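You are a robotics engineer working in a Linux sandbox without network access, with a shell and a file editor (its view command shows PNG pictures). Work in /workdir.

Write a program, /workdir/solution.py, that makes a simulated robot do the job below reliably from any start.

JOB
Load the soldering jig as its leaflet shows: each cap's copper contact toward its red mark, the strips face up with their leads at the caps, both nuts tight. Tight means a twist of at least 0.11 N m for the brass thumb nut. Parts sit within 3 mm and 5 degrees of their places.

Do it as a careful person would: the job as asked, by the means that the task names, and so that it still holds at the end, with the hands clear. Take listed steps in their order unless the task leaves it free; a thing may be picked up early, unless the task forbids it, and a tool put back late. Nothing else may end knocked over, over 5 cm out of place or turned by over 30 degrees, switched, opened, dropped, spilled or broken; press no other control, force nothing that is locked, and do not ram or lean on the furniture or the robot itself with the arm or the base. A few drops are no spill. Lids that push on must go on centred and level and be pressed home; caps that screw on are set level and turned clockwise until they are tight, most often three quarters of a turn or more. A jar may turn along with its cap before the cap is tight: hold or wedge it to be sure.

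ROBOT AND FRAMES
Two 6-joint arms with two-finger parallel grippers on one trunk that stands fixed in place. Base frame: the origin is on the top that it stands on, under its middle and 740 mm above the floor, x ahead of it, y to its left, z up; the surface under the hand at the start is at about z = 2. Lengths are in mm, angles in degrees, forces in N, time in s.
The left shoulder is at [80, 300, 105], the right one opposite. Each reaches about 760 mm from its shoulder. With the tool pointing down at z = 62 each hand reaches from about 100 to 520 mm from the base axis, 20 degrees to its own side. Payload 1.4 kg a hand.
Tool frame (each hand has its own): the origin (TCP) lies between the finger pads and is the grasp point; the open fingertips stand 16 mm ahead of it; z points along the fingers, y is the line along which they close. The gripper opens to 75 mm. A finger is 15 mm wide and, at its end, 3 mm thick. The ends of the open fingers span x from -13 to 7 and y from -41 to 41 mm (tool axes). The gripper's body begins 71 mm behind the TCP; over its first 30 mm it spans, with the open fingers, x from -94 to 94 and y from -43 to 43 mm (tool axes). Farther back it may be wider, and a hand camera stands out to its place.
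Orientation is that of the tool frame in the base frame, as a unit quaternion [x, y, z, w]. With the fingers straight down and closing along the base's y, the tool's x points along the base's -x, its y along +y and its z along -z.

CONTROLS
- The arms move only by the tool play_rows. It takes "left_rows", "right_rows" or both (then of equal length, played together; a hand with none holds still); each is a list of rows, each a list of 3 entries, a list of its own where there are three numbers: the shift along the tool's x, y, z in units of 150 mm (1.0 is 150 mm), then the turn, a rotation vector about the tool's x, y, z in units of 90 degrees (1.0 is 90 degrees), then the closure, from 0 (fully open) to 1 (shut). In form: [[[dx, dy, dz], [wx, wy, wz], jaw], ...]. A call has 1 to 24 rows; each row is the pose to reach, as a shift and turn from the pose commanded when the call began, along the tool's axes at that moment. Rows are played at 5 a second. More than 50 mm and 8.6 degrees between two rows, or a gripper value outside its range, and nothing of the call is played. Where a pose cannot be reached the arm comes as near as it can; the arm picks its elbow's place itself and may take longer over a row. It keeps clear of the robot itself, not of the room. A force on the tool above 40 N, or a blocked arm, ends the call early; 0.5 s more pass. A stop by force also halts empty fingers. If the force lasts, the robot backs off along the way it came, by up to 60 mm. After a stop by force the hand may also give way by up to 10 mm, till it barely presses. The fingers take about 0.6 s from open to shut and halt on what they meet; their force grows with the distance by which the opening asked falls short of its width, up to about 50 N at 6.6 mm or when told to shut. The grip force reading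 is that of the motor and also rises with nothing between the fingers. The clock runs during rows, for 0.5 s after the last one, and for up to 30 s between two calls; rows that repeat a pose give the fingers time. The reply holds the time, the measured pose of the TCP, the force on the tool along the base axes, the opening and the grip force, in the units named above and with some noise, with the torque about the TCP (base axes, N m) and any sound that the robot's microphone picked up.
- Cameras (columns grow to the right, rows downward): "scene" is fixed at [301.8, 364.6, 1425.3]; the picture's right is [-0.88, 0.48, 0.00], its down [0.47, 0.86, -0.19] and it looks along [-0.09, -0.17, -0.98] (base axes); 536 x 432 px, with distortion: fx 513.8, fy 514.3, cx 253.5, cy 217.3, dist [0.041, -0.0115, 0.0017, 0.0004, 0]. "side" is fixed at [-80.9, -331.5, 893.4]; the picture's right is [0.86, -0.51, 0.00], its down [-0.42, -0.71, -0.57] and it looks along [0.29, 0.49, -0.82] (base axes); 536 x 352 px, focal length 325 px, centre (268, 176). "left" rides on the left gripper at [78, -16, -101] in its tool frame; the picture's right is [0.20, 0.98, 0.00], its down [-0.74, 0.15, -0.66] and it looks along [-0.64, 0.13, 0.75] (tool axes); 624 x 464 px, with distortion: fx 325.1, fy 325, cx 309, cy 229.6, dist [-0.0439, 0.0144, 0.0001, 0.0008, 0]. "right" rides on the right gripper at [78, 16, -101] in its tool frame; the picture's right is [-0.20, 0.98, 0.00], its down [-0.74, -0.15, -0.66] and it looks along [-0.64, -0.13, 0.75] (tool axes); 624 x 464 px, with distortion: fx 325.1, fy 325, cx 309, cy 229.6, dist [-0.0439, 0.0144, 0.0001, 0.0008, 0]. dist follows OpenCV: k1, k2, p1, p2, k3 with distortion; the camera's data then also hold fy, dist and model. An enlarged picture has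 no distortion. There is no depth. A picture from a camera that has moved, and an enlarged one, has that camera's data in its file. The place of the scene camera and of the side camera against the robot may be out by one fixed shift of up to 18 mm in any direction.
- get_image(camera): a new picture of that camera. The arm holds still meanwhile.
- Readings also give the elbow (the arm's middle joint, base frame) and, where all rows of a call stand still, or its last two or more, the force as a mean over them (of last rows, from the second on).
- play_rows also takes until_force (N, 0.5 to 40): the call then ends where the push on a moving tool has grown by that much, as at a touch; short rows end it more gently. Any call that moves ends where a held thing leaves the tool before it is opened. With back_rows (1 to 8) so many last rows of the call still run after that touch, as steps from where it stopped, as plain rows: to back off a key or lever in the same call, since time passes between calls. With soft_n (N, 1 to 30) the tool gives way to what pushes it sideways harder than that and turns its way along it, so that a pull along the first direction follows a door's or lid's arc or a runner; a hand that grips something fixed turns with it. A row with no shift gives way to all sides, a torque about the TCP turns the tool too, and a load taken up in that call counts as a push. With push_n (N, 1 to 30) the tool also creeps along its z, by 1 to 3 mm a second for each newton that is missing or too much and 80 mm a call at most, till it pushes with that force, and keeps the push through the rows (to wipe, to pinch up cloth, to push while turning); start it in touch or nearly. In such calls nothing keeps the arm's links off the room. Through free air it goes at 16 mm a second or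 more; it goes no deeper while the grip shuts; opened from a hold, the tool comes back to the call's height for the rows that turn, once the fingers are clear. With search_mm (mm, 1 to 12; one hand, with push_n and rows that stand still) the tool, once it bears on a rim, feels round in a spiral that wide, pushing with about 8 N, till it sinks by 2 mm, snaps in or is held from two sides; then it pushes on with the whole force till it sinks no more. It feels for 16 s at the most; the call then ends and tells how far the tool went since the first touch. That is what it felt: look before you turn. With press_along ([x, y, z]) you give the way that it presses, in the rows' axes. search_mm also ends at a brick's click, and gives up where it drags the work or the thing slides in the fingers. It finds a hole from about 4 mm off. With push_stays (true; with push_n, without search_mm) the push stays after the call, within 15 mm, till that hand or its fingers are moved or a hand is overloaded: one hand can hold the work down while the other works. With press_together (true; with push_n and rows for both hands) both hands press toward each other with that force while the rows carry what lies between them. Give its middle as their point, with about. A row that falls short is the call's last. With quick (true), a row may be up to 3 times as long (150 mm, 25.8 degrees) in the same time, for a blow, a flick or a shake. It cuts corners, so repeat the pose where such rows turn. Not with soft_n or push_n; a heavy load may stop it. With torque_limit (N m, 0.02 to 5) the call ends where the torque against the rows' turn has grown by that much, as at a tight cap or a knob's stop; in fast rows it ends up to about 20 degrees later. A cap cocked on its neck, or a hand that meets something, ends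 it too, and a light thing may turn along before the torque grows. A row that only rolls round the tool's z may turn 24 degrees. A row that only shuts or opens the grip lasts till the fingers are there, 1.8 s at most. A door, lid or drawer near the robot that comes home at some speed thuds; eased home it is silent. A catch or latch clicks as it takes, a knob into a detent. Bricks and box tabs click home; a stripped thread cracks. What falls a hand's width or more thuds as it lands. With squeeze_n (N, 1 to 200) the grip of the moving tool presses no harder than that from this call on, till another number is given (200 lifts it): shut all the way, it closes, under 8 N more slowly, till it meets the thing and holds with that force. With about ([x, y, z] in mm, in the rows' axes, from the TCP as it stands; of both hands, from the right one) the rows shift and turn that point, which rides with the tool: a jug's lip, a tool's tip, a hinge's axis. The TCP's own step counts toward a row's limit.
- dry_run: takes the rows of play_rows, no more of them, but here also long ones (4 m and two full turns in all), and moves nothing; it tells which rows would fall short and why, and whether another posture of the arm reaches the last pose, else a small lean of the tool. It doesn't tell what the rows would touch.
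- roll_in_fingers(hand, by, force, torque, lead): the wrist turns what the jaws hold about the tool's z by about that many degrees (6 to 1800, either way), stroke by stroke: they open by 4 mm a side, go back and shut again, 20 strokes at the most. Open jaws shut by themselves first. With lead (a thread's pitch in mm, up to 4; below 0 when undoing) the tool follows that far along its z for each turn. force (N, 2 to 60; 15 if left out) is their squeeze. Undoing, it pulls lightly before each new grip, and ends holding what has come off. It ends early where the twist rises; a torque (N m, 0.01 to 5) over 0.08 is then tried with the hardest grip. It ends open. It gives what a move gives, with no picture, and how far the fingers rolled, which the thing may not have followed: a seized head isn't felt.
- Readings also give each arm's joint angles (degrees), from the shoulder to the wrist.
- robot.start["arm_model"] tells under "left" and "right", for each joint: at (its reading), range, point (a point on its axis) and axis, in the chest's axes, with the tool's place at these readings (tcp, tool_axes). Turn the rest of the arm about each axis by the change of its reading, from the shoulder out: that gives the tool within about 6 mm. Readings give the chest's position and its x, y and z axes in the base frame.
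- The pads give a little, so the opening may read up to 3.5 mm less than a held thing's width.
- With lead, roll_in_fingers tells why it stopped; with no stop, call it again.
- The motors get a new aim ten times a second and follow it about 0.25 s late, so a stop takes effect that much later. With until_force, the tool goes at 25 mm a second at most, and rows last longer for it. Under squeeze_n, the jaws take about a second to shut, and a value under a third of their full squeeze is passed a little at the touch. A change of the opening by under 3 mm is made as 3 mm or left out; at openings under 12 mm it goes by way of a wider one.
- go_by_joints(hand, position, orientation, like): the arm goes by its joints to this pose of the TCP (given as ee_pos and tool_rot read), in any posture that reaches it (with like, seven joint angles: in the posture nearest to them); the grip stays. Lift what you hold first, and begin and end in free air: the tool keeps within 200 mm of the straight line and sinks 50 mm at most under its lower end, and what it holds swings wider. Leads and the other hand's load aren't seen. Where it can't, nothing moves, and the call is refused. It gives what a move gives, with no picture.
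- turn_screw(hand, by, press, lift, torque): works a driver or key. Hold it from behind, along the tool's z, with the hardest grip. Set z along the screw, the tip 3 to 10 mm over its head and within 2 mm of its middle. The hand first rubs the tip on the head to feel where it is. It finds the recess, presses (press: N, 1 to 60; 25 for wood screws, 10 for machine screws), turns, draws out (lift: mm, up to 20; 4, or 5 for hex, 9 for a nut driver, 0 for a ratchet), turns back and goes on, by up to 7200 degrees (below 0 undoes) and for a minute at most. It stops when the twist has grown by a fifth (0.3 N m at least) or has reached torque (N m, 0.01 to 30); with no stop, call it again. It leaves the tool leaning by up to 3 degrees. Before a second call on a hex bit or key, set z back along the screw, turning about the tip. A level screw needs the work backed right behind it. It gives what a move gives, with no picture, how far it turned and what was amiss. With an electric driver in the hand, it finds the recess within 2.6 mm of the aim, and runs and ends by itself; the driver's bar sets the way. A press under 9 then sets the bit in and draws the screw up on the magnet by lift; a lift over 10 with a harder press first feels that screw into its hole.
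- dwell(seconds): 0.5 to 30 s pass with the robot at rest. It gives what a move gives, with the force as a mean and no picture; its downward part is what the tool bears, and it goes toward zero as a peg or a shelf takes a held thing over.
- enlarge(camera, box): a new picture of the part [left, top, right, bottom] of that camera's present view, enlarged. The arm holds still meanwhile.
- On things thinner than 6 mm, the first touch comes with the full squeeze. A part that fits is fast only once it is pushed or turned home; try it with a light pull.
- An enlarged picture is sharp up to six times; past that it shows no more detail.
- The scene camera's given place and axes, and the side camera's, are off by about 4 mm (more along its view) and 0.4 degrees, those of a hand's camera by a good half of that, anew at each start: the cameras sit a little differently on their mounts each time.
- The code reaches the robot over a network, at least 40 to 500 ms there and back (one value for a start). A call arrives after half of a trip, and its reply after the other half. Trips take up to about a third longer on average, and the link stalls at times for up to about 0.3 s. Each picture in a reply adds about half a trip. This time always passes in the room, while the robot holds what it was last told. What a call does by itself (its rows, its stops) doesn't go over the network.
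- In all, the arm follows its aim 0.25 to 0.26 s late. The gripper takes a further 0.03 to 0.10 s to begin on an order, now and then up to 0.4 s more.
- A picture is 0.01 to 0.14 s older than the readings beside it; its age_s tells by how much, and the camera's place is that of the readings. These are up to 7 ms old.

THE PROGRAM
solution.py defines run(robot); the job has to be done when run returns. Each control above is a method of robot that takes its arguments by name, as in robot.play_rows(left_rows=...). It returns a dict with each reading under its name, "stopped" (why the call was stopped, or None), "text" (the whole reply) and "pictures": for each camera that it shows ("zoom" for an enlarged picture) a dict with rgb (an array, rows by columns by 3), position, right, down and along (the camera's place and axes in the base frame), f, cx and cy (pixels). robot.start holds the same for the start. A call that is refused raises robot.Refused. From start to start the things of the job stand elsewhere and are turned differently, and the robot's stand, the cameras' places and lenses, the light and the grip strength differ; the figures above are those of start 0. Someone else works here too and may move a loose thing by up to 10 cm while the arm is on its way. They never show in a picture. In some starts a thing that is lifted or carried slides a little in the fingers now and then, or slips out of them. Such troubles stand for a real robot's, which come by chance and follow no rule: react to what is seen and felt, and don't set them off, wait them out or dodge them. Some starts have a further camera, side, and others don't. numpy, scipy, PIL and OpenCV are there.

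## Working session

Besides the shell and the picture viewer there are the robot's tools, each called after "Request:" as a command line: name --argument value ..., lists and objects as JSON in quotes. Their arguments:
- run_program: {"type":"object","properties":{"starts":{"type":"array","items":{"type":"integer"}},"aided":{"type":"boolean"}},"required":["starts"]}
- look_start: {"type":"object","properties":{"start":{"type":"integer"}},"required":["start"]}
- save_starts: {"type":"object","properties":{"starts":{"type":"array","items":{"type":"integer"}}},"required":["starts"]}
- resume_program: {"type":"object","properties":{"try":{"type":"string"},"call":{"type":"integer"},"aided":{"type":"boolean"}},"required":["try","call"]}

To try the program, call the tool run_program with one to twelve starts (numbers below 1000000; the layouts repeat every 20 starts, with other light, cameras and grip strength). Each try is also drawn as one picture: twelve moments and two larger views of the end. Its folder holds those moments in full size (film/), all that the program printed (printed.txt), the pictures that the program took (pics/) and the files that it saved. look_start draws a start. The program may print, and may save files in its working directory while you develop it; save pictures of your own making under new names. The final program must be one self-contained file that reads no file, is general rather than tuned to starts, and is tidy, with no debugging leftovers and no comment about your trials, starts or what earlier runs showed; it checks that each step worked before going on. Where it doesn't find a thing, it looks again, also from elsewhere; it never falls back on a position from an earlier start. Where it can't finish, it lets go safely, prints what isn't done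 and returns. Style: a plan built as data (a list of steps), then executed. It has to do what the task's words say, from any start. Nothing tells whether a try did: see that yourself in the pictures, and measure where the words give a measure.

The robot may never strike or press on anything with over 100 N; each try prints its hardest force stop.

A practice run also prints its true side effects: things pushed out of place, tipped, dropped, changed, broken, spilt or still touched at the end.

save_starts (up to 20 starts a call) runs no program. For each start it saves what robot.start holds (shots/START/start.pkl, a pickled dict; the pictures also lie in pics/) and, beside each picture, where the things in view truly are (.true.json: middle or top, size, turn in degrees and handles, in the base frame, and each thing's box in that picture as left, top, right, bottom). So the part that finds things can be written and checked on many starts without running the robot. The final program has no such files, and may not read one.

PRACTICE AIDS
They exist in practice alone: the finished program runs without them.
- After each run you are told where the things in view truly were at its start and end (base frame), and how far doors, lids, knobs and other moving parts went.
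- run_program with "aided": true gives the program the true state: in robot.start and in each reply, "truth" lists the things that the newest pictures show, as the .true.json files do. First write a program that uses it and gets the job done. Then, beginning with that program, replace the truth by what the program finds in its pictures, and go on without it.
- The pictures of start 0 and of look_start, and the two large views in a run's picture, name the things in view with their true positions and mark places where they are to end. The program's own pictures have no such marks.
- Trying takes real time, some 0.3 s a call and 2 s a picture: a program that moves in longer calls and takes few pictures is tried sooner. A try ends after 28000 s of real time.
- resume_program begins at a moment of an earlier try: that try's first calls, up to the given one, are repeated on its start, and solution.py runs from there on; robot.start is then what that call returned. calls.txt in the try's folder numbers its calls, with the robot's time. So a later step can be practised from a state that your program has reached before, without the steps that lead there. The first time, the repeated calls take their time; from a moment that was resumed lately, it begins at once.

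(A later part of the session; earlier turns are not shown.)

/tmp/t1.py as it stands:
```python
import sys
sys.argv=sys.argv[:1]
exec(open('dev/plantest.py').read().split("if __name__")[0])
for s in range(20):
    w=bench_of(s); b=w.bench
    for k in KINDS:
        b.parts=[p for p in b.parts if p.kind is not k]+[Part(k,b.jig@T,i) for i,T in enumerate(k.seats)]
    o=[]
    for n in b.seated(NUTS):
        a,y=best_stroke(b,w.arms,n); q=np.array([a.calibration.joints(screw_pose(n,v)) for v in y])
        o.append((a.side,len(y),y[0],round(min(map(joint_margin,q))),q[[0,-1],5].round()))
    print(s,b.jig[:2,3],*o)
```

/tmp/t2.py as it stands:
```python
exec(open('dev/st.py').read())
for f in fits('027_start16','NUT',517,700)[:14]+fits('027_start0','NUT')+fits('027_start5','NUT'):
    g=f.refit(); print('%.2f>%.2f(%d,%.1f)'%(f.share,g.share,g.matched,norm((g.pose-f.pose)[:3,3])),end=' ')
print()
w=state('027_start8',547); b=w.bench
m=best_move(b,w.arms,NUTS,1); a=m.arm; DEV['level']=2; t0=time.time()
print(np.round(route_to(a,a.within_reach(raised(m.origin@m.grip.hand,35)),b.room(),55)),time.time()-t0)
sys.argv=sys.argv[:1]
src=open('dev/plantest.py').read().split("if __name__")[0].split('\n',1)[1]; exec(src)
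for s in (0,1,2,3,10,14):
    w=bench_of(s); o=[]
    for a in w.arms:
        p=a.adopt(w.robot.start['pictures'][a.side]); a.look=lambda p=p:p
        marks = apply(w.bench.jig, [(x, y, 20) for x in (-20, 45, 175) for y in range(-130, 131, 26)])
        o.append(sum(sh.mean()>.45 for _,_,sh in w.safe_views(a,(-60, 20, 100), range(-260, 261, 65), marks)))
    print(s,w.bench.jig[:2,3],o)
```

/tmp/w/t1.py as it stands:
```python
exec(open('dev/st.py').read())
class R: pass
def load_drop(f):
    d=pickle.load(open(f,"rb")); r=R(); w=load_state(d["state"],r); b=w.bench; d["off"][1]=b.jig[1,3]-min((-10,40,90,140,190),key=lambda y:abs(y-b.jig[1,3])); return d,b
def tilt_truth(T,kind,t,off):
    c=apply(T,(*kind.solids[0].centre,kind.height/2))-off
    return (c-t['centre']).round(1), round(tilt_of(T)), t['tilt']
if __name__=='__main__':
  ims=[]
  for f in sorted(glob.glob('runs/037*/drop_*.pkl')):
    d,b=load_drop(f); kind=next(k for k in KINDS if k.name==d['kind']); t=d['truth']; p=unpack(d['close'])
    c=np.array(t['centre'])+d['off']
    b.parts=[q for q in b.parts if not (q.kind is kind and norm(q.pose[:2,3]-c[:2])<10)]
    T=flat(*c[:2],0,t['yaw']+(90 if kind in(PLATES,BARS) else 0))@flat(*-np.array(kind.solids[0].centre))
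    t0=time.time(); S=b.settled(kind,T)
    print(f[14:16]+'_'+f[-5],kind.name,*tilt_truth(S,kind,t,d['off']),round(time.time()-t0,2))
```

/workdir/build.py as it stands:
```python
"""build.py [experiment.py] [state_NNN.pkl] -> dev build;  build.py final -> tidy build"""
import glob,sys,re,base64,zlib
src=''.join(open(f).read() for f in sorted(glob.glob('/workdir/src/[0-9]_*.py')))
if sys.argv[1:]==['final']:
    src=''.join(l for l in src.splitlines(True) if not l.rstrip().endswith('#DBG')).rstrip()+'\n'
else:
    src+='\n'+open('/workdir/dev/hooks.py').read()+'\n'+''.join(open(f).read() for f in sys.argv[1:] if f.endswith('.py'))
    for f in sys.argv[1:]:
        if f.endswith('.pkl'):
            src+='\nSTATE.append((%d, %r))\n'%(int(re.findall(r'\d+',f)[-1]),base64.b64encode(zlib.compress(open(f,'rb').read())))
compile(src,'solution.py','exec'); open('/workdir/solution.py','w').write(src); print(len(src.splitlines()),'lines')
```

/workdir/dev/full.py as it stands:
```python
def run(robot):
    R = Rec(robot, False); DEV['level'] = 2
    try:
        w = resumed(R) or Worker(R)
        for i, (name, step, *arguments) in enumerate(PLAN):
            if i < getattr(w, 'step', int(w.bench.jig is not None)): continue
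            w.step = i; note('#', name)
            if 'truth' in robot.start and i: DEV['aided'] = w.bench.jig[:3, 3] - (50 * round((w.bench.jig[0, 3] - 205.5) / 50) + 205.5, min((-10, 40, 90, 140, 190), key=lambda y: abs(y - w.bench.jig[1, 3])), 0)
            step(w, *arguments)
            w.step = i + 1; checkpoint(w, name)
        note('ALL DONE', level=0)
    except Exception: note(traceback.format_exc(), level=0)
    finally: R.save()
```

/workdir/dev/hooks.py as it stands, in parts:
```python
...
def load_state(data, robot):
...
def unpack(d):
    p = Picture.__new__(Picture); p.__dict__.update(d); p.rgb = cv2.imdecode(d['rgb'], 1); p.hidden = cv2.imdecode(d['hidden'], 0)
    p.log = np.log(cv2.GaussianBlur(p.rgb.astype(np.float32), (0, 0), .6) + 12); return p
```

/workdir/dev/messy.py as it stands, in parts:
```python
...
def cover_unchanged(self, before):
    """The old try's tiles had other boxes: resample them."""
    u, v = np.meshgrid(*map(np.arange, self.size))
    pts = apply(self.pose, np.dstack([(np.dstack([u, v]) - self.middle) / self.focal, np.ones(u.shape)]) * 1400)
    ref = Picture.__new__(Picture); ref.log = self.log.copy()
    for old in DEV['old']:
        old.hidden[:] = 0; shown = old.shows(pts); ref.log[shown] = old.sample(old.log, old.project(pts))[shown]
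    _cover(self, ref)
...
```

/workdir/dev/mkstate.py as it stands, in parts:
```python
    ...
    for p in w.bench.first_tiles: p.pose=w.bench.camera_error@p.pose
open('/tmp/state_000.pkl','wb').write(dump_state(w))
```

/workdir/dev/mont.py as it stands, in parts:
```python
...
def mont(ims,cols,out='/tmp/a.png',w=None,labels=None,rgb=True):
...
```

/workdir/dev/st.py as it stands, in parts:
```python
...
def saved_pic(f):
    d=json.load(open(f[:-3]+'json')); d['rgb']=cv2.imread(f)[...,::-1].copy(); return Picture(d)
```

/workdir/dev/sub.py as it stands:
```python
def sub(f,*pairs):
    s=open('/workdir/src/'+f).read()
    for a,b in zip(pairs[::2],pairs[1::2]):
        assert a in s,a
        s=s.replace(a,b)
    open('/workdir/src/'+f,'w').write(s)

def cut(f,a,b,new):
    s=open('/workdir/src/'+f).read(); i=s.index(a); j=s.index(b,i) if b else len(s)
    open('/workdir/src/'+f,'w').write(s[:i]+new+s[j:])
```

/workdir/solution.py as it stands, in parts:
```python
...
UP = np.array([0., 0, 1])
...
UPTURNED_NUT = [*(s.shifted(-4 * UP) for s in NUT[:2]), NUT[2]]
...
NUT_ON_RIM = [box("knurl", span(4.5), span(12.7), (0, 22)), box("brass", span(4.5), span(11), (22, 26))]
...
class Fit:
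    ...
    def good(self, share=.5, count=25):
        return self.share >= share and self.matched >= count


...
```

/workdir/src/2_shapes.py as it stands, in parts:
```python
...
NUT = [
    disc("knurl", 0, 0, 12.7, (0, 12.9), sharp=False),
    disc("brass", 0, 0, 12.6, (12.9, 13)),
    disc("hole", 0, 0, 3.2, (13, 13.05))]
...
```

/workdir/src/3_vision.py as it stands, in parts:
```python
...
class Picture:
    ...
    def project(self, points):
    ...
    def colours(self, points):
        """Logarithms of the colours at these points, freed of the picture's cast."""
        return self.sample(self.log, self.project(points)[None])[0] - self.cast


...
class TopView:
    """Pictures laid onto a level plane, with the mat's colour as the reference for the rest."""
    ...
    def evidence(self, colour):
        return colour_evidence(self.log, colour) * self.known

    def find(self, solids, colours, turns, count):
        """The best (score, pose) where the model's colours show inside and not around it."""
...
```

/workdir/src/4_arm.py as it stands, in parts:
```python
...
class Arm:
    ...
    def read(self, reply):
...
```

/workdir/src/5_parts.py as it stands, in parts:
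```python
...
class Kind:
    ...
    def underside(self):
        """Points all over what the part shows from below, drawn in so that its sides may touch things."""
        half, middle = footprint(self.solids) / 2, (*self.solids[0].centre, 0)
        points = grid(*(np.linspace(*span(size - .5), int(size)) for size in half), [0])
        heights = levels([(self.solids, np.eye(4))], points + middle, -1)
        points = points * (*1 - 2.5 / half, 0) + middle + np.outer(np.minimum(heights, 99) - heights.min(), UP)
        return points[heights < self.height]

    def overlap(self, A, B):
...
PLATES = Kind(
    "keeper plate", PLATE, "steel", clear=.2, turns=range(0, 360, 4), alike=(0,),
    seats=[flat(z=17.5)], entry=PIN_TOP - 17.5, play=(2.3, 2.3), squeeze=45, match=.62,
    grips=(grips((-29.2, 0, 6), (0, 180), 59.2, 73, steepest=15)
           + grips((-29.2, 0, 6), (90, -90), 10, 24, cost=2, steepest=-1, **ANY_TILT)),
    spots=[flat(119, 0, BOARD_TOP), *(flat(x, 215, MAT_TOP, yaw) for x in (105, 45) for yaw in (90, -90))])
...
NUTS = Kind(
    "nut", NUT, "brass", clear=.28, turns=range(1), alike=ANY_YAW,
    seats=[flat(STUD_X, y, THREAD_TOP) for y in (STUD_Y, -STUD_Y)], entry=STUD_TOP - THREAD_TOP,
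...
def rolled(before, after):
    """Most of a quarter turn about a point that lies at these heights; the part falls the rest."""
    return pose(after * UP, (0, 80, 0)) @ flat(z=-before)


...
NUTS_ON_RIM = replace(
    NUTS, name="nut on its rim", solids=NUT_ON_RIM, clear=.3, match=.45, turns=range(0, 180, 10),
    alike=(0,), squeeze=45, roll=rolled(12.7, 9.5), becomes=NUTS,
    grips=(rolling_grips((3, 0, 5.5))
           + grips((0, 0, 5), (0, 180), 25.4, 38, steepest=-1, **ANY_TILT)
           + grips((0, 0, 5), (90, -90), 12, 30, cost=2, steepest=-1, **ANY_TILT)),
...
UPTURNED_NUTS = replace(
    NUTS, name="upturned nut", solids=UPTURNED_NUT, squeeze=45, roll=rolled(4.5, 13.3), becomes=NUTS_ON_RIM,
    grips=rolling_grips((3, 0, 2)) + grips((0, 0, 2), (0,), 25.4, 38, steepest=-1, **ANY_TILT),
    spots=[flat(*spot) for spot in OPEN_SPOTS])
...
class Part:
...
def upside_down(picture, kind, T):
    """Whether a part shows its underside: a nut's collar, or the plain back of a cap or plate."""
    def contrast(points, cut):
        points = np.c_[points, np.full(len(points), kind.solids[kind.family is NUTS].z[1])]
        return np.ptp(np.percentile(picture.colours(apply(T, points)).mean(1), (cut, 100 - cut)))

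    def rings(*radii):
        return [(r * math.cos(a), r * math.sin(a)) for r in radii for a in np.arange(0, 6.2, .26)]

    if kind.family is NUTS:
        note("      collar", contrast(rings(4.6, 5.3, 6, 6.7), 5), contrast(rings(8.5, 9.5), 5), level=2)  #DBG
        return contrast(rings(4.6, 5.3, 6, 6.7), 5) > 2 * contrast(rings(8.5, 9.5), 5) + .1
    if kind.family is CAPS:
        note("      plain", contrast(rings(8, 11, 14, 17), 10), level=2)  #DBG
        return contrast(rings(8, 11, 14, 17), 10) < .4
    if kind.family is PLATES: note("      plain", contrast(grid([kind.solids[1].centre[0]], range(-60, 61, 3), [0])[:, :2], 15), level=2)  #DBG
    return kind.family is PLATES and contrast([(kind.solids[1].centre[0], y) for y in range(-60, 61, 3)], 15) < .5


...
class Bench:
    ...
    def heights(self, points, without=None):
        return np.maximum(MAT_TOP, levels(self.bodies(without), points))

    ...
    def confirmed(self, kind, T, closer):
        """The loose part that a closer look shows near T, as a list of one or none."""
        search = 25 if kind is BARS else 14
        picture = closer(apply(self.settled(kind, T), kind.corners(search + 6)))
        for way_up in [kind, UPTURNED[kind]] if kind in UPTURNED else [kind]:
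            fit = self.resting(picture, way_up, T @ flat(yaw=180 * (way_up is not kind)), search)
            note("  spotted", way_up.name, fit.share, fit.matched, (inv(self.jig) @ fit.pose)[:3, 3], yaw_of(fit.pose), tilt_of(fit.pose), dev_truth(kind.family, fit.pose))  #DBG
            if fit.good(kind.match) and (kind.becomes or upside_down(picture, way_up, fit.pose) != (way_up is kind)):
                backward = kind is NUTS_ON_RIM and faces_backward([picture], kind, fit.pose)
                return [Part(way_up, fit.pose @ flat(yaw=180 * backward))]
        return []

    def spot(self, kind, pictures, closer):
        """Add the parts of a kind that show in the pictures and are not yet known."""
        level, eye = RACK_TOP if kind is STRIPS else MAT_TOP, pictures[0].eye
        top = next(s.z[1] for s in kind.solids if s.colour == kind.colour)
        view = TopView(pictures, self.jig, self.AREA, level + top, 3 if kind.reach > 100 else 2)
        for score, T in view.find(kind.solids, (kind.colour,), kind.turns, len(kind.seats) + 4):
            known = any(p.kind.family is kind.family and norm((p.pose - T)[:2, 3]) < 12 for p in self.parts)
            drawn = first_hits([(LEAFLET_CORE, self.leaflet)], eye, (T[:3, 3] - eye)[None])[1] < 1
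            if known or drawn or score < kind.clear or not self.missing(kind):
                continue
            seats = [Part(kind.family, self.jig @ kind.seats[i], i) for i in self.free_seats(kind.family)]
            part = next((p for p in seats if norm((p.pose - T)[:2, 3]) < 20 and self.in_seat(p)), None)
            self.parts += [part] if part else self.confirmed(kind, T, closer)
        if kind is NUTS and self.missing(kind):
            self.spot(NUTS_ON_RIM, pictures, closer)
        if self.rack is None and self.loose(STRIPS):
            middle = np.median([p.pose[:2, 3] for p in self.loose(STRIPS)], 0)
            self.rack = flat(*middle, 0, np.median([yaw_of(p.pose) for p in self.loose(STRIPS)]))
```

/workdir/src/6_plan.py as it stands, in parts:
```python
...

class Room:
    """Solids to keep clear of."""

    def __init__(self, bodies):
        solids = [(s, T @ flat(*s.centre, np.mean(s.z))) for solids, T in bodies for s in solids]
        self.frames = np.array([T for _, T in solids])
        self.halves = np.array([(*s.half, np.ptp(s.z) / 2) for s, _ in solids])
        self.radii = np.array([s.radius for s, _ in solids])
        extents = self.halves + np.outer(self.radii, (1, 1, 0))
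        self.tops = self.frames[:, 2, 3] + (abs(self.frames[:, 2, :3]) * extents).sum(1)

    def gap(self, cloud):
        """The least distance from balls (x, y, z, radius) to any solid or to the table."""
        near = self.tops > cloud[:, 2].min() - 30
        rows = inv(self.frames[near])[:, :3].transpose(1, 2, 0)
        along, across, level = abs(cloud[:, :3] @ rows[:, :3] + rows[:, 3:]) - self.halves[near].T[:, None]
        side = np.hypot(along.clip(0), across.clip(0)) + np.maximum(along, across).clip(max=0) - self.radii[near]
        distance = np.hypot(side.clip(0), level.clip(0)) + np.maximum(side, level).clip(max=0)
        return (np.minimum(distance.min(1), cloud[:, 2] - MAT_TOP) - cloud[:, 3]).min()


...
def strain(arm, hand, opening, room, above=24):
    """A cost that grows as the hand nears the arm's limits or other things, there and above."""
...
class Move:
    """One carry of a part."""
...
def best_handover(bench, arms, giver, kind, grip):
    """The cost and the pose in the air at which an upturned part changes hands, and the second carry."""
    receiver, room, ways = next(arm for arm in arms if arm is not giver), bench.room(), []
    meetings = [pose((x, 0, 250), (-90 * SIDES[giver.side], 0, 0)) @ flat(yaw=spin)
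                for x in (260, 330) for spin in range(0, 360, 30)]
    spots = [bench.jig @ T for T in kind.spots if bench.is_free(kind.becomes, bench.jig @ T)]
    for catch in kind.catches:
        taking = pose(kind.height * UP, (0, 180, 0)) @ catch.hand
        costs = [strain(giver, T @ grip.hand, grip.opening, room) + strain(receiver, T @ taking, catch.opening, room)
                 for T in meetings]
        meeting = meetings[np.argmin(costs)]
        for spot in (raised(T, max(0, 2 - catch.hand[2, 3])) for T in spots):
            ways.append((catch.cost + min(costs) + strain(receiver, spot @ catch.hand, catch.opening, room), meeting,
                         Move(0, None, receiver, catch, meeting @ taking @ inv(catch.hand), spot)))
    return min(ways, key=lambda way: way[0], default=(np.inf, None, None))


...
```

View /tmp/a.png

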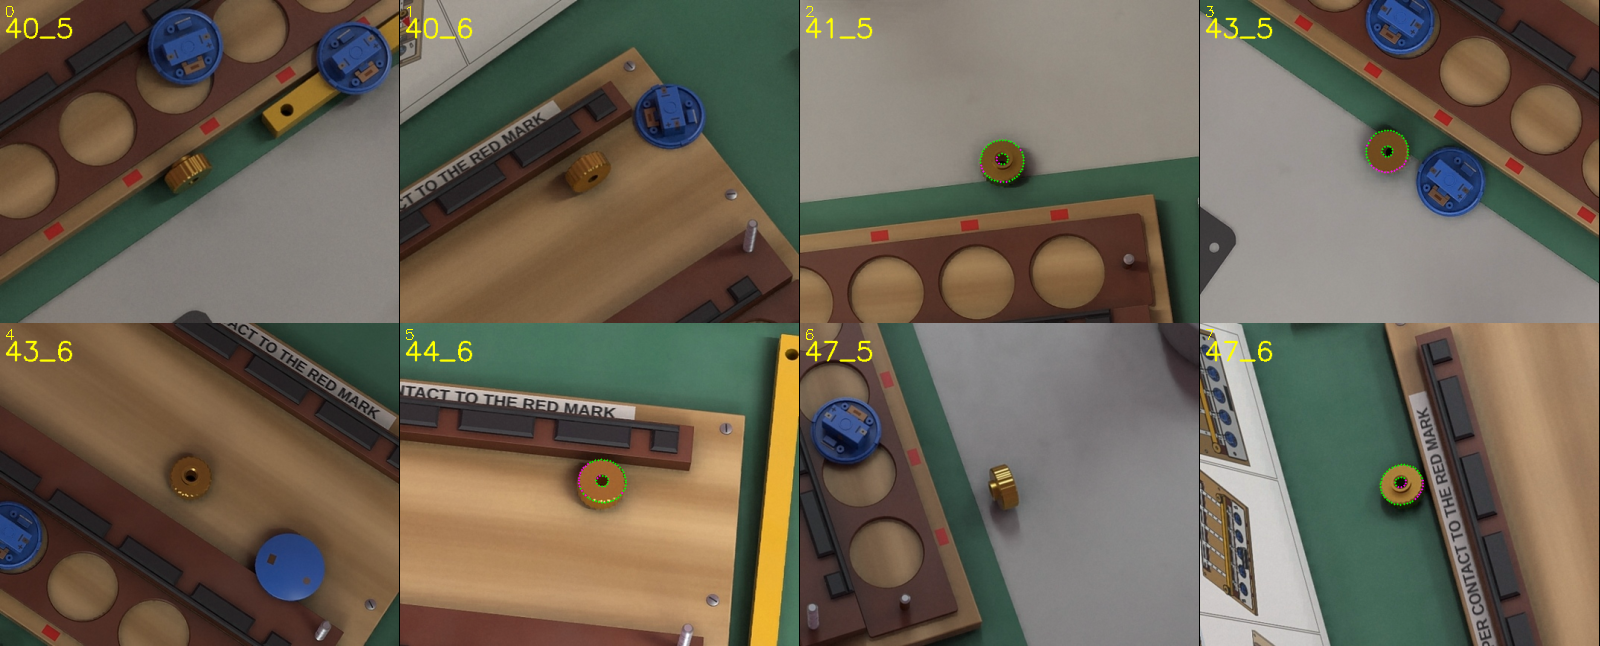

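View /tmp/b.png

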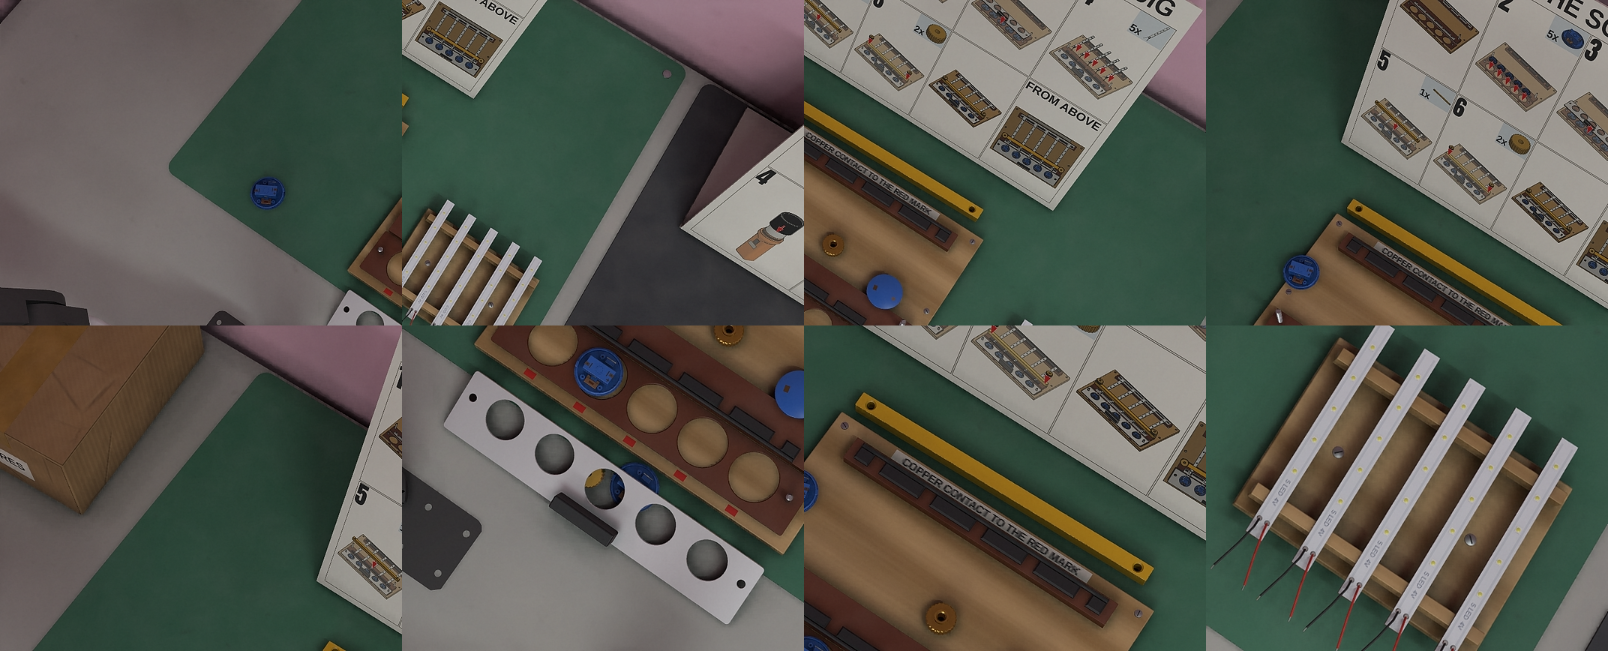

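```bash
cd /workdir && OPENBLAS_NUM_THREADS=1 python3 /tmp/w/t2.py 3 43_6; cat > /tmp/w/t4.py <<'E'
exec(open('/tmp/w/t1.py').read().split("if __name__")[0])
ims=[]
for f in sorted(glob.glob('runs/037*/drop_*.pkl')):
    tag=f[14:16]+'_'+f[-5]
    d,b=load_drop(f); t=d['truth']; p=unpack(d['close'])
    if d['kind']!='nut': continue
    c=np.array(t['centre'])+d['off']
    uv=p.project(c).astype(int); 
    crop=p.rgb[uv[1]-60:uv[1]+60,uv[0]-60:uv[0]+60]; ims.append(cv2.resize(crop,None,fx=3,fy=3,interpolation=cv2.INTER_CUBIC))
    ring=lambda r,z:np.array([(c[0]+r*math.cos(a),c[1]+r*math.sin(a),c[2]+z) for a in np.arange(0,6.2,.3)])
    print(tag,t['tilt'],(np.exp(np.median(p.colours(ring(9,2)),0))-12).round(),(np.exp(np.median(p.colours(ring(19,-6)),0))-12).round(),p.cast)
mont(ims,4,w=360)
E
OPENBLAS_NUM_THREADS=1 python3 /tmp/w/t4.py
```

```text
         tried nut [ 94. -16.  14.] 0.0 -> [ 92.1  -16.94  14.04] 0.02 0.79 42
         tried nut [ 92.1  -16.94  14.  ] 0.0 -> [ 91.84 -16.74  14.05] 0.02 0.74 39
   spotted nut 0.79 42 [ 92.1  -16.94  14.04] 2.99 0.0 
       collar 0.3 0.05
         tried upturned nut [ 94. -16.  14.] 0.0 -> [ 92.49 -16.3   14.03] 0.02 0.51 27
         tried upturned nut [ 92.49 -16.3   14.  ] 0.0 -> [ 92.4  -16.25  14.04] 0.01 0.53 28
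   spotted upturned nut 0.53 28 [ 92.4  -16.25  14.04] -179.88 0.0 
43_6 nut score 0.30 [ 1. -0.] ('NONE', 180) 0.3
40_5 90 [95. 66. 38.] [107.  90.  66.] [-0.15 -0.14 -0.09]
40_6 90 [102.  62.  23.] [100.  74.  48.] [-0.05 -0.01  0.02]
41_5 174 [109.  76.  29.] [122. 117. 106.] [-0.01 -0.    0.01]
43_5 11 [113.  73.  30.] [112. 102.  95.] [-0.16 -0.12 -0.06]
43_6 180 [120.  71.  29.] [123.  91.  62.] [-0.2  -0.16 -0.11]
44_6 0 [130.  74.  32.] [121.  85.  57.] [0.08 0.15 0.19]
47_5 90 [105. 103.  76.] [125. 124. 111.] [-0.07 -0.07  0.04]
47_6 180 [147. 107.  45.] [51. 74. 57.] [-0.08 -0.06  0.04]
```

View /tmp/a.png

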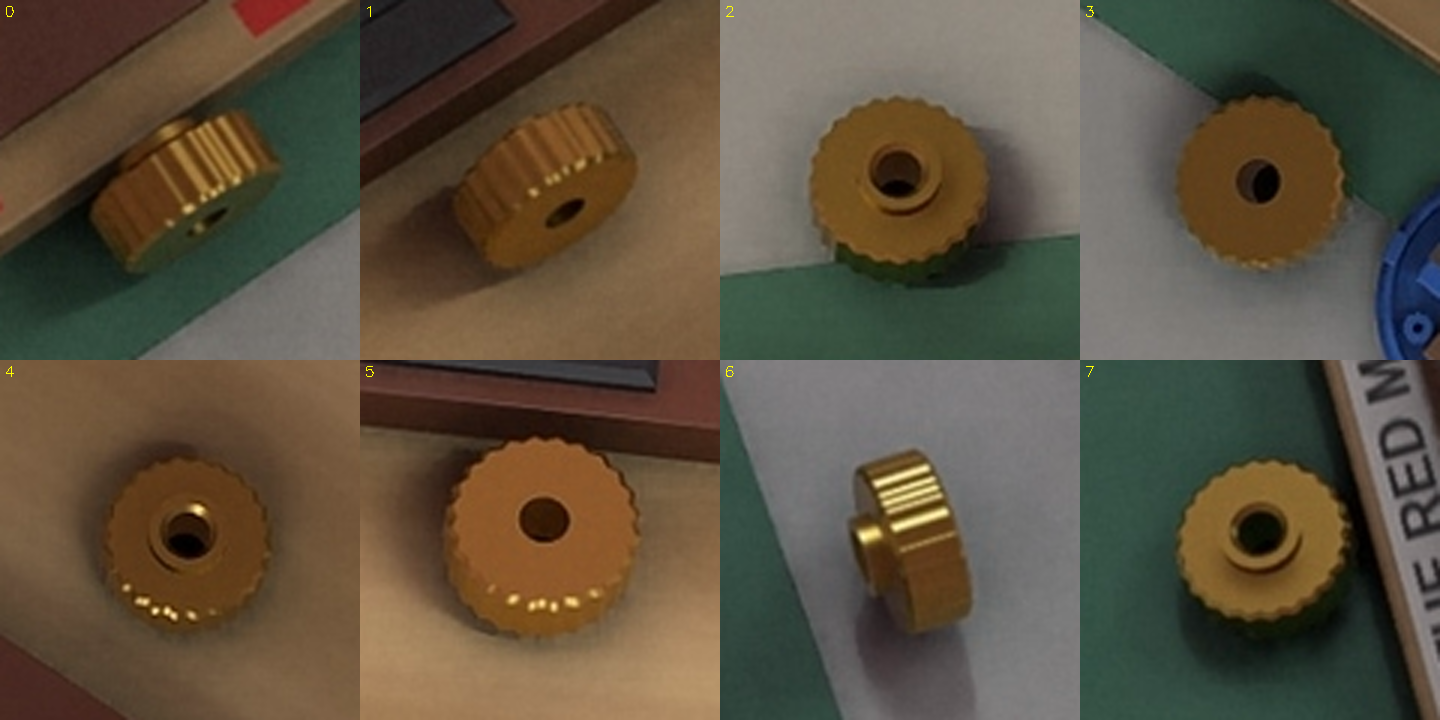

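```bash
cd /workdir && ls runs/042_start43/pics | head -30 | tr '\n' ' '; cat > /tmp/w/t5.py <<'E'
exec(open('/tmp/w/t1.py').read().split("if __name__")[0])
w=load_state(open('/tmp/state_000.pkl','rb').read(),R()); b=w.bench
fs=sorted(glob.glob('runs/042_start43/pics/*zoom.png'))[:8]
tiles=[saved_pic(f) for f in fs]
for p in tiles: p.pose=b.camera_error@p.pose; print(p.cast)
view=TopView(tiles,b.jig,b.AREA,15,2)
for s,T in view.find(NUT,('brass',),[0],12): print(round(s,2),(inv(b.jig)@T)[:2,3])
e=view.evidence('brass')
for t,o in zip(tiles,b.first_tiles): t.cover_unchanged(o)
view2=TopView(tiles,b.jig,b.AREA,15,2)
for s,T in view2.find(NUT,('brass',),[0],12): print(round(s,2),(inv(b.jig)@T)[:2,3])
im=np.hstack([np.clip((np.exp(view.log)-12)*1.5,0,255)[...,::-1],np.dstack([e*255]*3),np.dstack([view2.evidence('brass')*255]*2+[view2.known*255])]).astype(np.uint8)
cv2.imwrite('/tmp/a.png',cv2.resize(im,None,fx=1.5,fy=1.5))
E
OPENBLAS_NUM_THREADS=1 python3 /tmp/w/t5.py
```

```text
360_scene.json 360_scene.png 362_scene.json 362_scene.png 367_zoom.json 367_zoom.png 368_zoom.json 368_zoom.png 369_zoom.json 369_zoom.png 370_zoom.json 370_zoom.png 371_zoom.json 371_zoom.png 372_zoom.json 372_zoom.png 373_zoom.json 373_zoom.png 374_zoom.json 374_zoom.png 375_zoom.json 375_zoom.png 376_zoom.json 376_zoom.png 377_zoom.json 377_zoom.png 378_zoom.json 378_zoom.png 379_zoom.json 379_zoom.png [-0.07 -0.03  0.03]
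[-0.08 -0.02  0.03]
[-0.22 -0.18 -0.12]
[-0.22 -0.18 -0.12]
[-0.1  -0.06  0.  ]
[-0.12 -0.06 -0.01]
[-0.24 -0.19 -0.14]
[-0.25 -0.22 -0.16]
0.37 [400.  30.]
0.37 [220. 142.]
0.36 [ 226. -128.]
0.28 [ 94. -16.]
0.23 [222.  90.]
0.23 [220. 124.]
0.22 [222.  52.]
0.22 [222.  34.]
0.22 [224. -44.]
0.22 [ 226. -110.]
0.21 [222.  72.]
0.21 [224.  12.]
0.37 [400.  30.]
0.37 [220. 142.]
0.36 [ 226. -128.]
0.28 [ 94. -16.]
0.23 [222.  90.]
0.23 [220. 124.]
0.22 [222.  52.]
0.22 [222.  34.]
0.22 [224. -44.]
0.22 [ 226. -110.]
0.21 [222.  72.]
0.21 [224.  12.]
```

View /tmp/a.png

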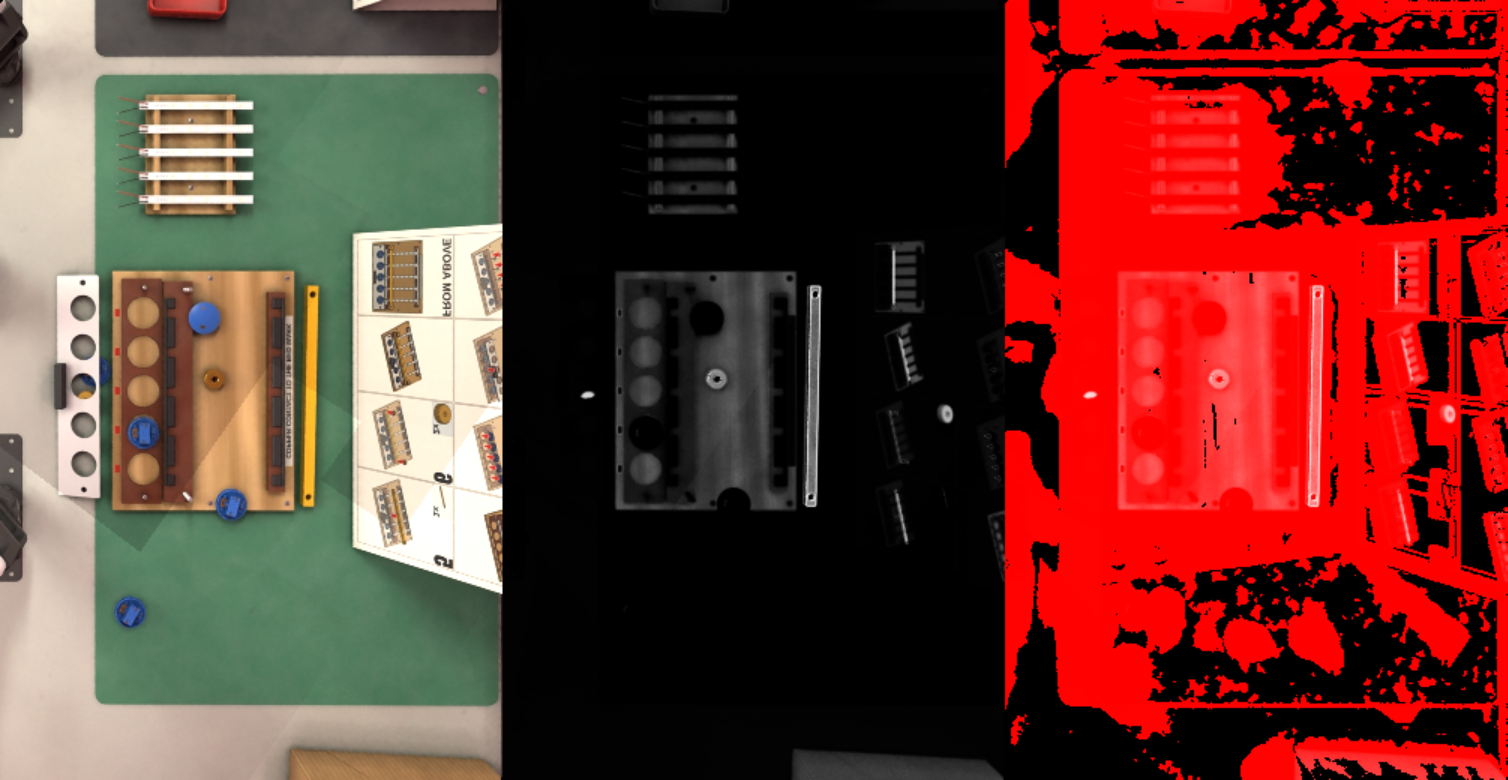

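```bash
cd /workdir && python3 - <<'E'
exec(open('dev/sub.py').read())
sub('5_parts.py','"nut", NUT, "brass", clear=.28','"nut", NUT, "brass", clear=.2',
 'solids=NUT_ON_RIM, clear=.3, match=.45, turns','solids=NUT_ON_RIM, match=.45, turns',
 'solids=UPTURNED_NUT, squeeze=45, roll=rolled(4.5, 13.3), becomes=NUTS_ON_RIM,\n    grips','solids=UPTURNED_NUT, match=.45,\n    squeeze=45, roll=rolled(4.5, 13.3), becomes=NUTS_ON_RIM,\n    grips',
 'if fit.good(kind.match) and (kind.becomes','if fit.good(way_up.match) and (kind.becomes',
 'len(kind.seats) + 4)','len(kind.seats) + 7)')
E
cat dev/plantest.py; python3 build.py final; awk 'length>110{print FILENAME": "FNR": "length}' solution.py
```

```text
exec(open('dev/load.py').read())
class R: pass
def bench_of(s):
    r=R(); r.start=pickle.load(open(f'shots/{s}/start.pkl','rb')); w=Worker(r); b=w.bench
    th={}
    for f in glob.glob(f'shots/{s}/pics/*.true.json'):
        for t in json.load(open(f))['things']: th[(t['name'],tuple(t['centre']))]=t
    th=list(th.values()); st=[t['centre'] for t in th if 'strip' in t['name']]
    b.jig=flat(st[0][0]-53.5,max(c[1] for c in st)+254); b.rack=b.jig@flat(68,-316); b.leaflet=b.jig@flat(280,0)
    for t in th:
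        n,c,y=t['name'],t['centre'],t['yaw']
        if 'switch cap' in n: b.parts.append(Part(CAPS,flat(*c[:2],2,y+180)))
        if 'strip' in n: b.parts.append(Part(STRIPS,flat(c[0]+14.5,c[1],24,0)))
        if 'plate' in n: b.parts.append(Part(PLATES,flat(*c[:2],2,y+90)@flat(7,0)))
        if 'bar' in n: b.parts.append(Part(BARS,flat(*c[:2],2,y+90)))
        if 'nut' in n: b.parts.append(Part(NUTS,flat(*c[:2],2,0)))
        if 'jig leaflet' in n: b.leaflet=flat(*c[:2],0,y+90)@flat(-96.5)
    return w
if __name__=='__main__':
  for s in map(int,sys.argv[1:]):
    w=bench_of(s); b=w.bench; o=[]; t0=time.time()
    for k in KINDS:
        for i in range(len(k.seats)):
            for leg in range(3):
                L=b.loose(k)
                if not L: break
                try: m=best_move(b,w.arms,k,())
                except Trouble:
                    o.append('!!%s%s'%(k.name.split()[-1],[apply(inv(b.jig),p.pose[:3,3])[:2].round().tolist() for p in L])); L[0].pose=b.jig@k.seats[i]; L[0].seat=i; break
                p=m.part; pitch=90-np.degrees(np.arccos(m.grip.hand[2,0])); g=''
                a=m.arm; a.joints=a.calibration.joints(raised(m.origin@m.grip.hand,15))
                try: route_to(a,raised(m.goal@m.grip.hand,k.entry+16),b.room(p),round(m.grip.width),(k,inv(m.grip.hand)))
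                except Trouble: g='NOWAY'
                o.append('%s%s%.0f/p%d%s%s%s'%(k.name.split()[-1][0],m.arm.side[0].upper(),m.cost,round(-pitch),'l'*int(abs(m.grip.hand[2,1])>.05)+'o'*int(k is BARS and abs(m.grip.hand[1,3])>5),'' if m.seat is not None else '>',g)); p.pose=m.goal
                if m.seat is not None: p.seat=i; break
    print(s,b.jig[:2,3],*o,'%.0fs'%(time.time()-t0),flush=True)
2141 lines
solution.py: 949: 111
solution.py: 1082: 114
solution.py: 1288: 119
solution.py: 1335: 113
solution.py: 1434: 117
solution.py: 1438: 117
```

```bash
cd /workdir && for n in 949 1082 1288 1335 1434 1438; do sed -n "${n}p" solution.py; done; python3 - <<'E'
exec(open('dev/sub.py').read())
sub('5_parts.py',
'''        points = points * (*1 - 2.5 / half, 0) + middle + np.outer(np.minimum(heights, 99) - heights.min(), UP)
        return points[heights < self.height]''',
'''        points = points * (*1 - 2.5 / half, 0) + middle
        points[:, 2] = heights - heights.min()
        return points[heights < self.height]''',
'''    return kind.family is PLATES and contrast([(kind.solids[1].centre[0], y) for y in range(-60, 61, 3)], 15) < .5''',
'''    handle_line = [(kind.solids[1].centre[0], y) for y in range(-60, 61, 3)]
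    return kind.family is PLATES and contrast(handle_line, 15) < .5''',
'''            if fit.good(way_up.match) and (kind.becomes or upside_down(picture, way_up, fit.pose) != (way_up is kind)):
''','''            if fit.good(way_up.match) and (
                    kind.becomes or upside_down(picture, way_up, fit.pose) == (way_up is not kind)):
''')
sub('6_plan.py',
'''        side = np.hypot(along.clip(0), across.clip(0)) + np.maximum(along, across).clip(max=0) - self.radii[near]
        distance = np.hypot(side.clip(0), level.clip(0)) + np.maximum(side, level).clip(max=0)
''','''        distance = beyond(beyond(along, across) - self.radii[near], level)
''',
'''class Room:
''','''def beyond(a, b):
    """The signed distance from a corner, given how far a point lies beyond either of its sides."""
    return np.hypot(a.clip(0), b.clip(0)) + np.maximum(a, b).clip(max=0)


class Room:
''',
'''        costs = [strain(giver, T @ grip.hand, grip.opening, room) + strain(receiver, T @ taking, catch.opening, room)
                 for T in meetings]
''','''        costs = [strain(giver, T @ grip.hand, grip.opening, room)
                 + strain(receiver, T @ taking, catch.opening, room) for T in meetings]
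''',
'''            ways.append((catch.cost + min(costs) + strain(receiver, spot @ catch.hand, catch.opening, room), meeting,
                         Move(0, None, receiver, catch, meeting @ taking @ inv(catch.hand), spot)))
''','''            cost = catch.cost + min(costs) + strain(receiver, spot @ catch.hand, catch.opening, room)
            onward = Move(cost, None, receiver, catch, meeting @ taking @ inv(catch.hand), spot)
            ways.append((cost, meeting, onward))
''')
E
sed -i 's/                try: m=best_move(b,w.arms,k,())/                m=best_move(b,w.arms,k,())/; s/                except Trouble:$/                if m is None:/' dev/plantest.py; cat dev/load.py; python3 build.py dev/full.py; (OPENBLAS_NUM_THREADS=1 timeout 500 python3 dev/plantest.py 0 1 2 3 4 5 6 7 8 9 > /tmp/w/pa.txt 2>&1 &  OPENBLAS_NUM_THREADS=1 timeout 500 python3 dev/plantest.py 10 11 12 13 14 15 16 17 18 19 > /tmp/w/pb.txt 2>&1; wait); cat /tmp/w/pa.txt /tmp/w/pb.txt
```

```text
        points = points * (*1 - 2.5 / half, 0) + middle + np.outer(np.minimum(heights, 99) - heights.min(), UP)
    return kind.family is PLATES and contrast([(kind.solids[1].centre[0], y) for y in range(-60, 61, 3)], 15) < .5
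            if fit.good(way_up.match) and (kind.becomes or upside_down(picture, way_up, fit.pose) != (way_up is kind)):
        side = np.hypot(along.clip(0), across.clip(0)) + np.maximum(along, across).clip(max=0) - self.radii[near]
        costs = [strain(giver, T @ grip.hand, grip.opening, room) + strain(receiver, T @ taking, catch.opening, room)
            ways.append((catch.cost + min(costs) + strain(receiver, spot @ catch.hand, catch.opening, room), meeting,
import glob,pickle,json,time,sys
for f in sorted(glob.glob('/workdir/src/[0-9]_*.py')): exec(compile(open(f).read(),f,'exec'))
exec(open("/workdir/dev/hooks.py").read()); DEV["fits"]=False; DEV["out"]="/tmp"
exec(open('/workdir/dev/mont.py').read())
np.set_printoptions(precision=2,suppress=True,linewidth=170)
br=lambda im,g=1.6:np.clip(im*float(g),0,255).astype(np.uint8)
def read(r,h):
    T=pose(r[h+'_ee_pos']); T[:3,:3]=Rotation.from_quat(r[h+'_tool_rot']).as_matrix(); return T
2310 lines
0 [205.5 140. ] cL0/p0 cL0/p0 cL0/p0 cL0/p0 cL2/p0 pL0/p0 sL2/p0 sL3/p15 sR4/p15 sR2/p0 sR0/p0 bL2/p0 nL1/p0 nR1/p0 3s
1 [255.5 -10. ] cL2/p-15 cL0/p0 cL0/p0 cL0/p0 cL0/p0 pL0/p0 sR2/p15 sR2/p0 sR0/p0 sR0/p0 sR0/p0 bR2/p0 nR10/p-15> nL0/p0 nR2/p0 8s
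2 [255.5 190. ] cL0/p0 cL0/p0 cL0/p0 cL0/p0 cL10/p-15l> cL0/p0 pL0/p0 sL1/p0 sL2/p15 sL3/p15 sL6/p30 sR2/p15 bR8/p0> bL2/p0 nR7/p0> nL0/p0 nR10/p15> nL0/p0 8s
3 [255.5 140. ] cL0/p0 cL0/p0 cL0/p0 cL0/p0 cL2/p15 pL0/p0 sL2/p15 sL6/p30 sR6/p30 sR2/p15 sR1/p0 bL4/p15 nR7/p0> nL0/p0 nR12/p-30> nL0/p0 8s
4 [205.5 140. ] cL0/p0 cL0/p0 cL0/p0 cL0/p0 cL0/p0 pL0/p0 sL2/p0 sL3/p15 sR4/p15 sR2/p0 sR0/p0 bL2/p0 nR7/p0> nL0/p0 nR0/p0 9s
5 [256.5 -10. ] cL2/p-15 cL0/p0 cL0/p0 cL0/p0 cL4/p-15 pL0/p0 sR2/p15 sR2/p0 sR0/p0 sR0/p0 sR0/p0 bR2/p0 nR10/p-15> nL0/p0 nR13/p0l> nR0/p0 11s
6 [255.5 190. ] cL0/p0 cL0/p0 cL0/p0 cL0/p0 cL2/p15 pL0/p0 sL1/p0 sL2/p15 sL3/p15 sL6/p30 sR2/p15 bL2/p0 nL2/p0 nR1/p0 3s
7 [255.5 -10. ] cL2/p-15 cL0/p0 cL0/p0 cL0/p0 cL0/p0 pL0/p0 sR2/p15 sR2/p0 sR0/p0 sR0/p0 sR0/p0 bR2/p0 nR12/p0l> nL0/p0 nR14/p-15l> nR0/p0 9s
8 [205.5 140. ] cL0/p0 cL0/p0 cL0/p0 cL0/p0 cL8/p30 pL0/p0 sL2/p0 sL3/p15 sR4/p15 sR2/p0 sR0/p0 bL2/p0 nR7/p0> nL0/p0 nR12/p0l> nL0/p0 8s
9 [255.5 140. ] cL0/p0 cL0/p0 cL0/p0 cL0/p0 cL2/p0 pL0/p0 sL2/p15 sL6/p30 sR6/p30 sR2/p15 sR1/p0 bL4/p0 nR7/p0> nL0/p0 nR1/p0 7s
10 [255.5  90. ] cL0/p0 cL0/p0 cL0/p0 cL2/p-15 cL0/p0 pL0/p0 sR6/p0> sL0/p0 sR6/p30 sR2/p15 sR1/p0 sR0/p0 bL7/p15 nR7/p0> nL0/p0 nR1/p0 8s
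11 [255.5 -10. ] cL2/p-15 cL0/p0 cL1/p0 cL3/p15 cL5/p-15 pL0/p0 sR2/p15 sR2/p0 sR0/p0 sR0/p0 sR0/p0 bR2/p0 nR10/p-15> nL0/p0 nR0/p0 9s
12 [255.5  90. ] cL0/p0 cL0/p0 cL0/p0 cL0/p0 cL0/p0 pL0/p0 sR6/p0> sL0/p0 sR6/p30 sR2/p15 sR1/p0 sR0/p0 bL4/p15 nR7/p0> nL0/p0 nR10/p-15> nR0/p0 9s
13 [205.5 140. ] cL0/p0 cL0/p0 cL0/p0 cL0/p0 cL5/p15 pL0/p0 sL2/p0 sL3/p15 sR4/p15 sR2/p0 sR0/p0 bL4/p15 nL1/p0 nR0/p0 4s
14 [255.5  40. ] cL0/p0 cL0/p0 cL0/p0 cL2/p-15 cL12/p30> cL0/p0 pL0/p0 sR6/p0> sL0/p0 sR2/p15 sR1/p0 sR0/p0 sR0/p0 bR4/p0 nR9/p0> nL2/p0 nR12/p-30> nR0/p0 10s
15 [255.5 140. ] cL0/p0 cL0/p0 cL0/p0 cL0/p0 cL1/p0 pL0/p0 sL2/p15 sL6/p30 sR6/p30 sR2/p15 sR1/p0 bL4/p0 nR7/p0> nL0/p0 nR13/p-30> nL0/p0 7s
16 [255.5  90. ] cL0/p0 cL0/p0 cL0/p0 cL0/p0 cL0/p0 pL0/p0 sR6/p0> sL0/p0 sR6/p30 sR2/p15 sR1/p0 sR0/p0 bR4/p15 nR7/p0> nL0/p0 nR10/p-15> nR0/p0 8s
17 [255.5  90. ] cL0/p0 cL0/p0 cL0/p0 cL0/p0 cL2/p0 pL0/p0 sR6/p0> sL0/p0 sR6/p30 sR2/p15 sR1/p0 sR0/p0 bR17/p0o> bL2/p0 nR7/p0> nL0/p0 nR0/p0 10s
18 [255.5 -10. ] cL2/p-15 cL0/p0 cL0/p0 cL2/p15 cL3/p0 pL0/p0 sR2/p15 sR2/p0 sR0/p0 sR0/p0 sR0/p0 bR2/p0 nR10/p-15> nL0/p0 nR0/p0 10s
19 [256.5  40. ] cL0/p0 cL0/p0 cL0/p0 cL0/p0 pL0/p0 sR6/p0> sL0/p0 sR2/p15 sR2/p0 sR0/p0 sR0/p0 bR4/p0 nR9/p0> nL2/p0 nR0/p0 7s
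```

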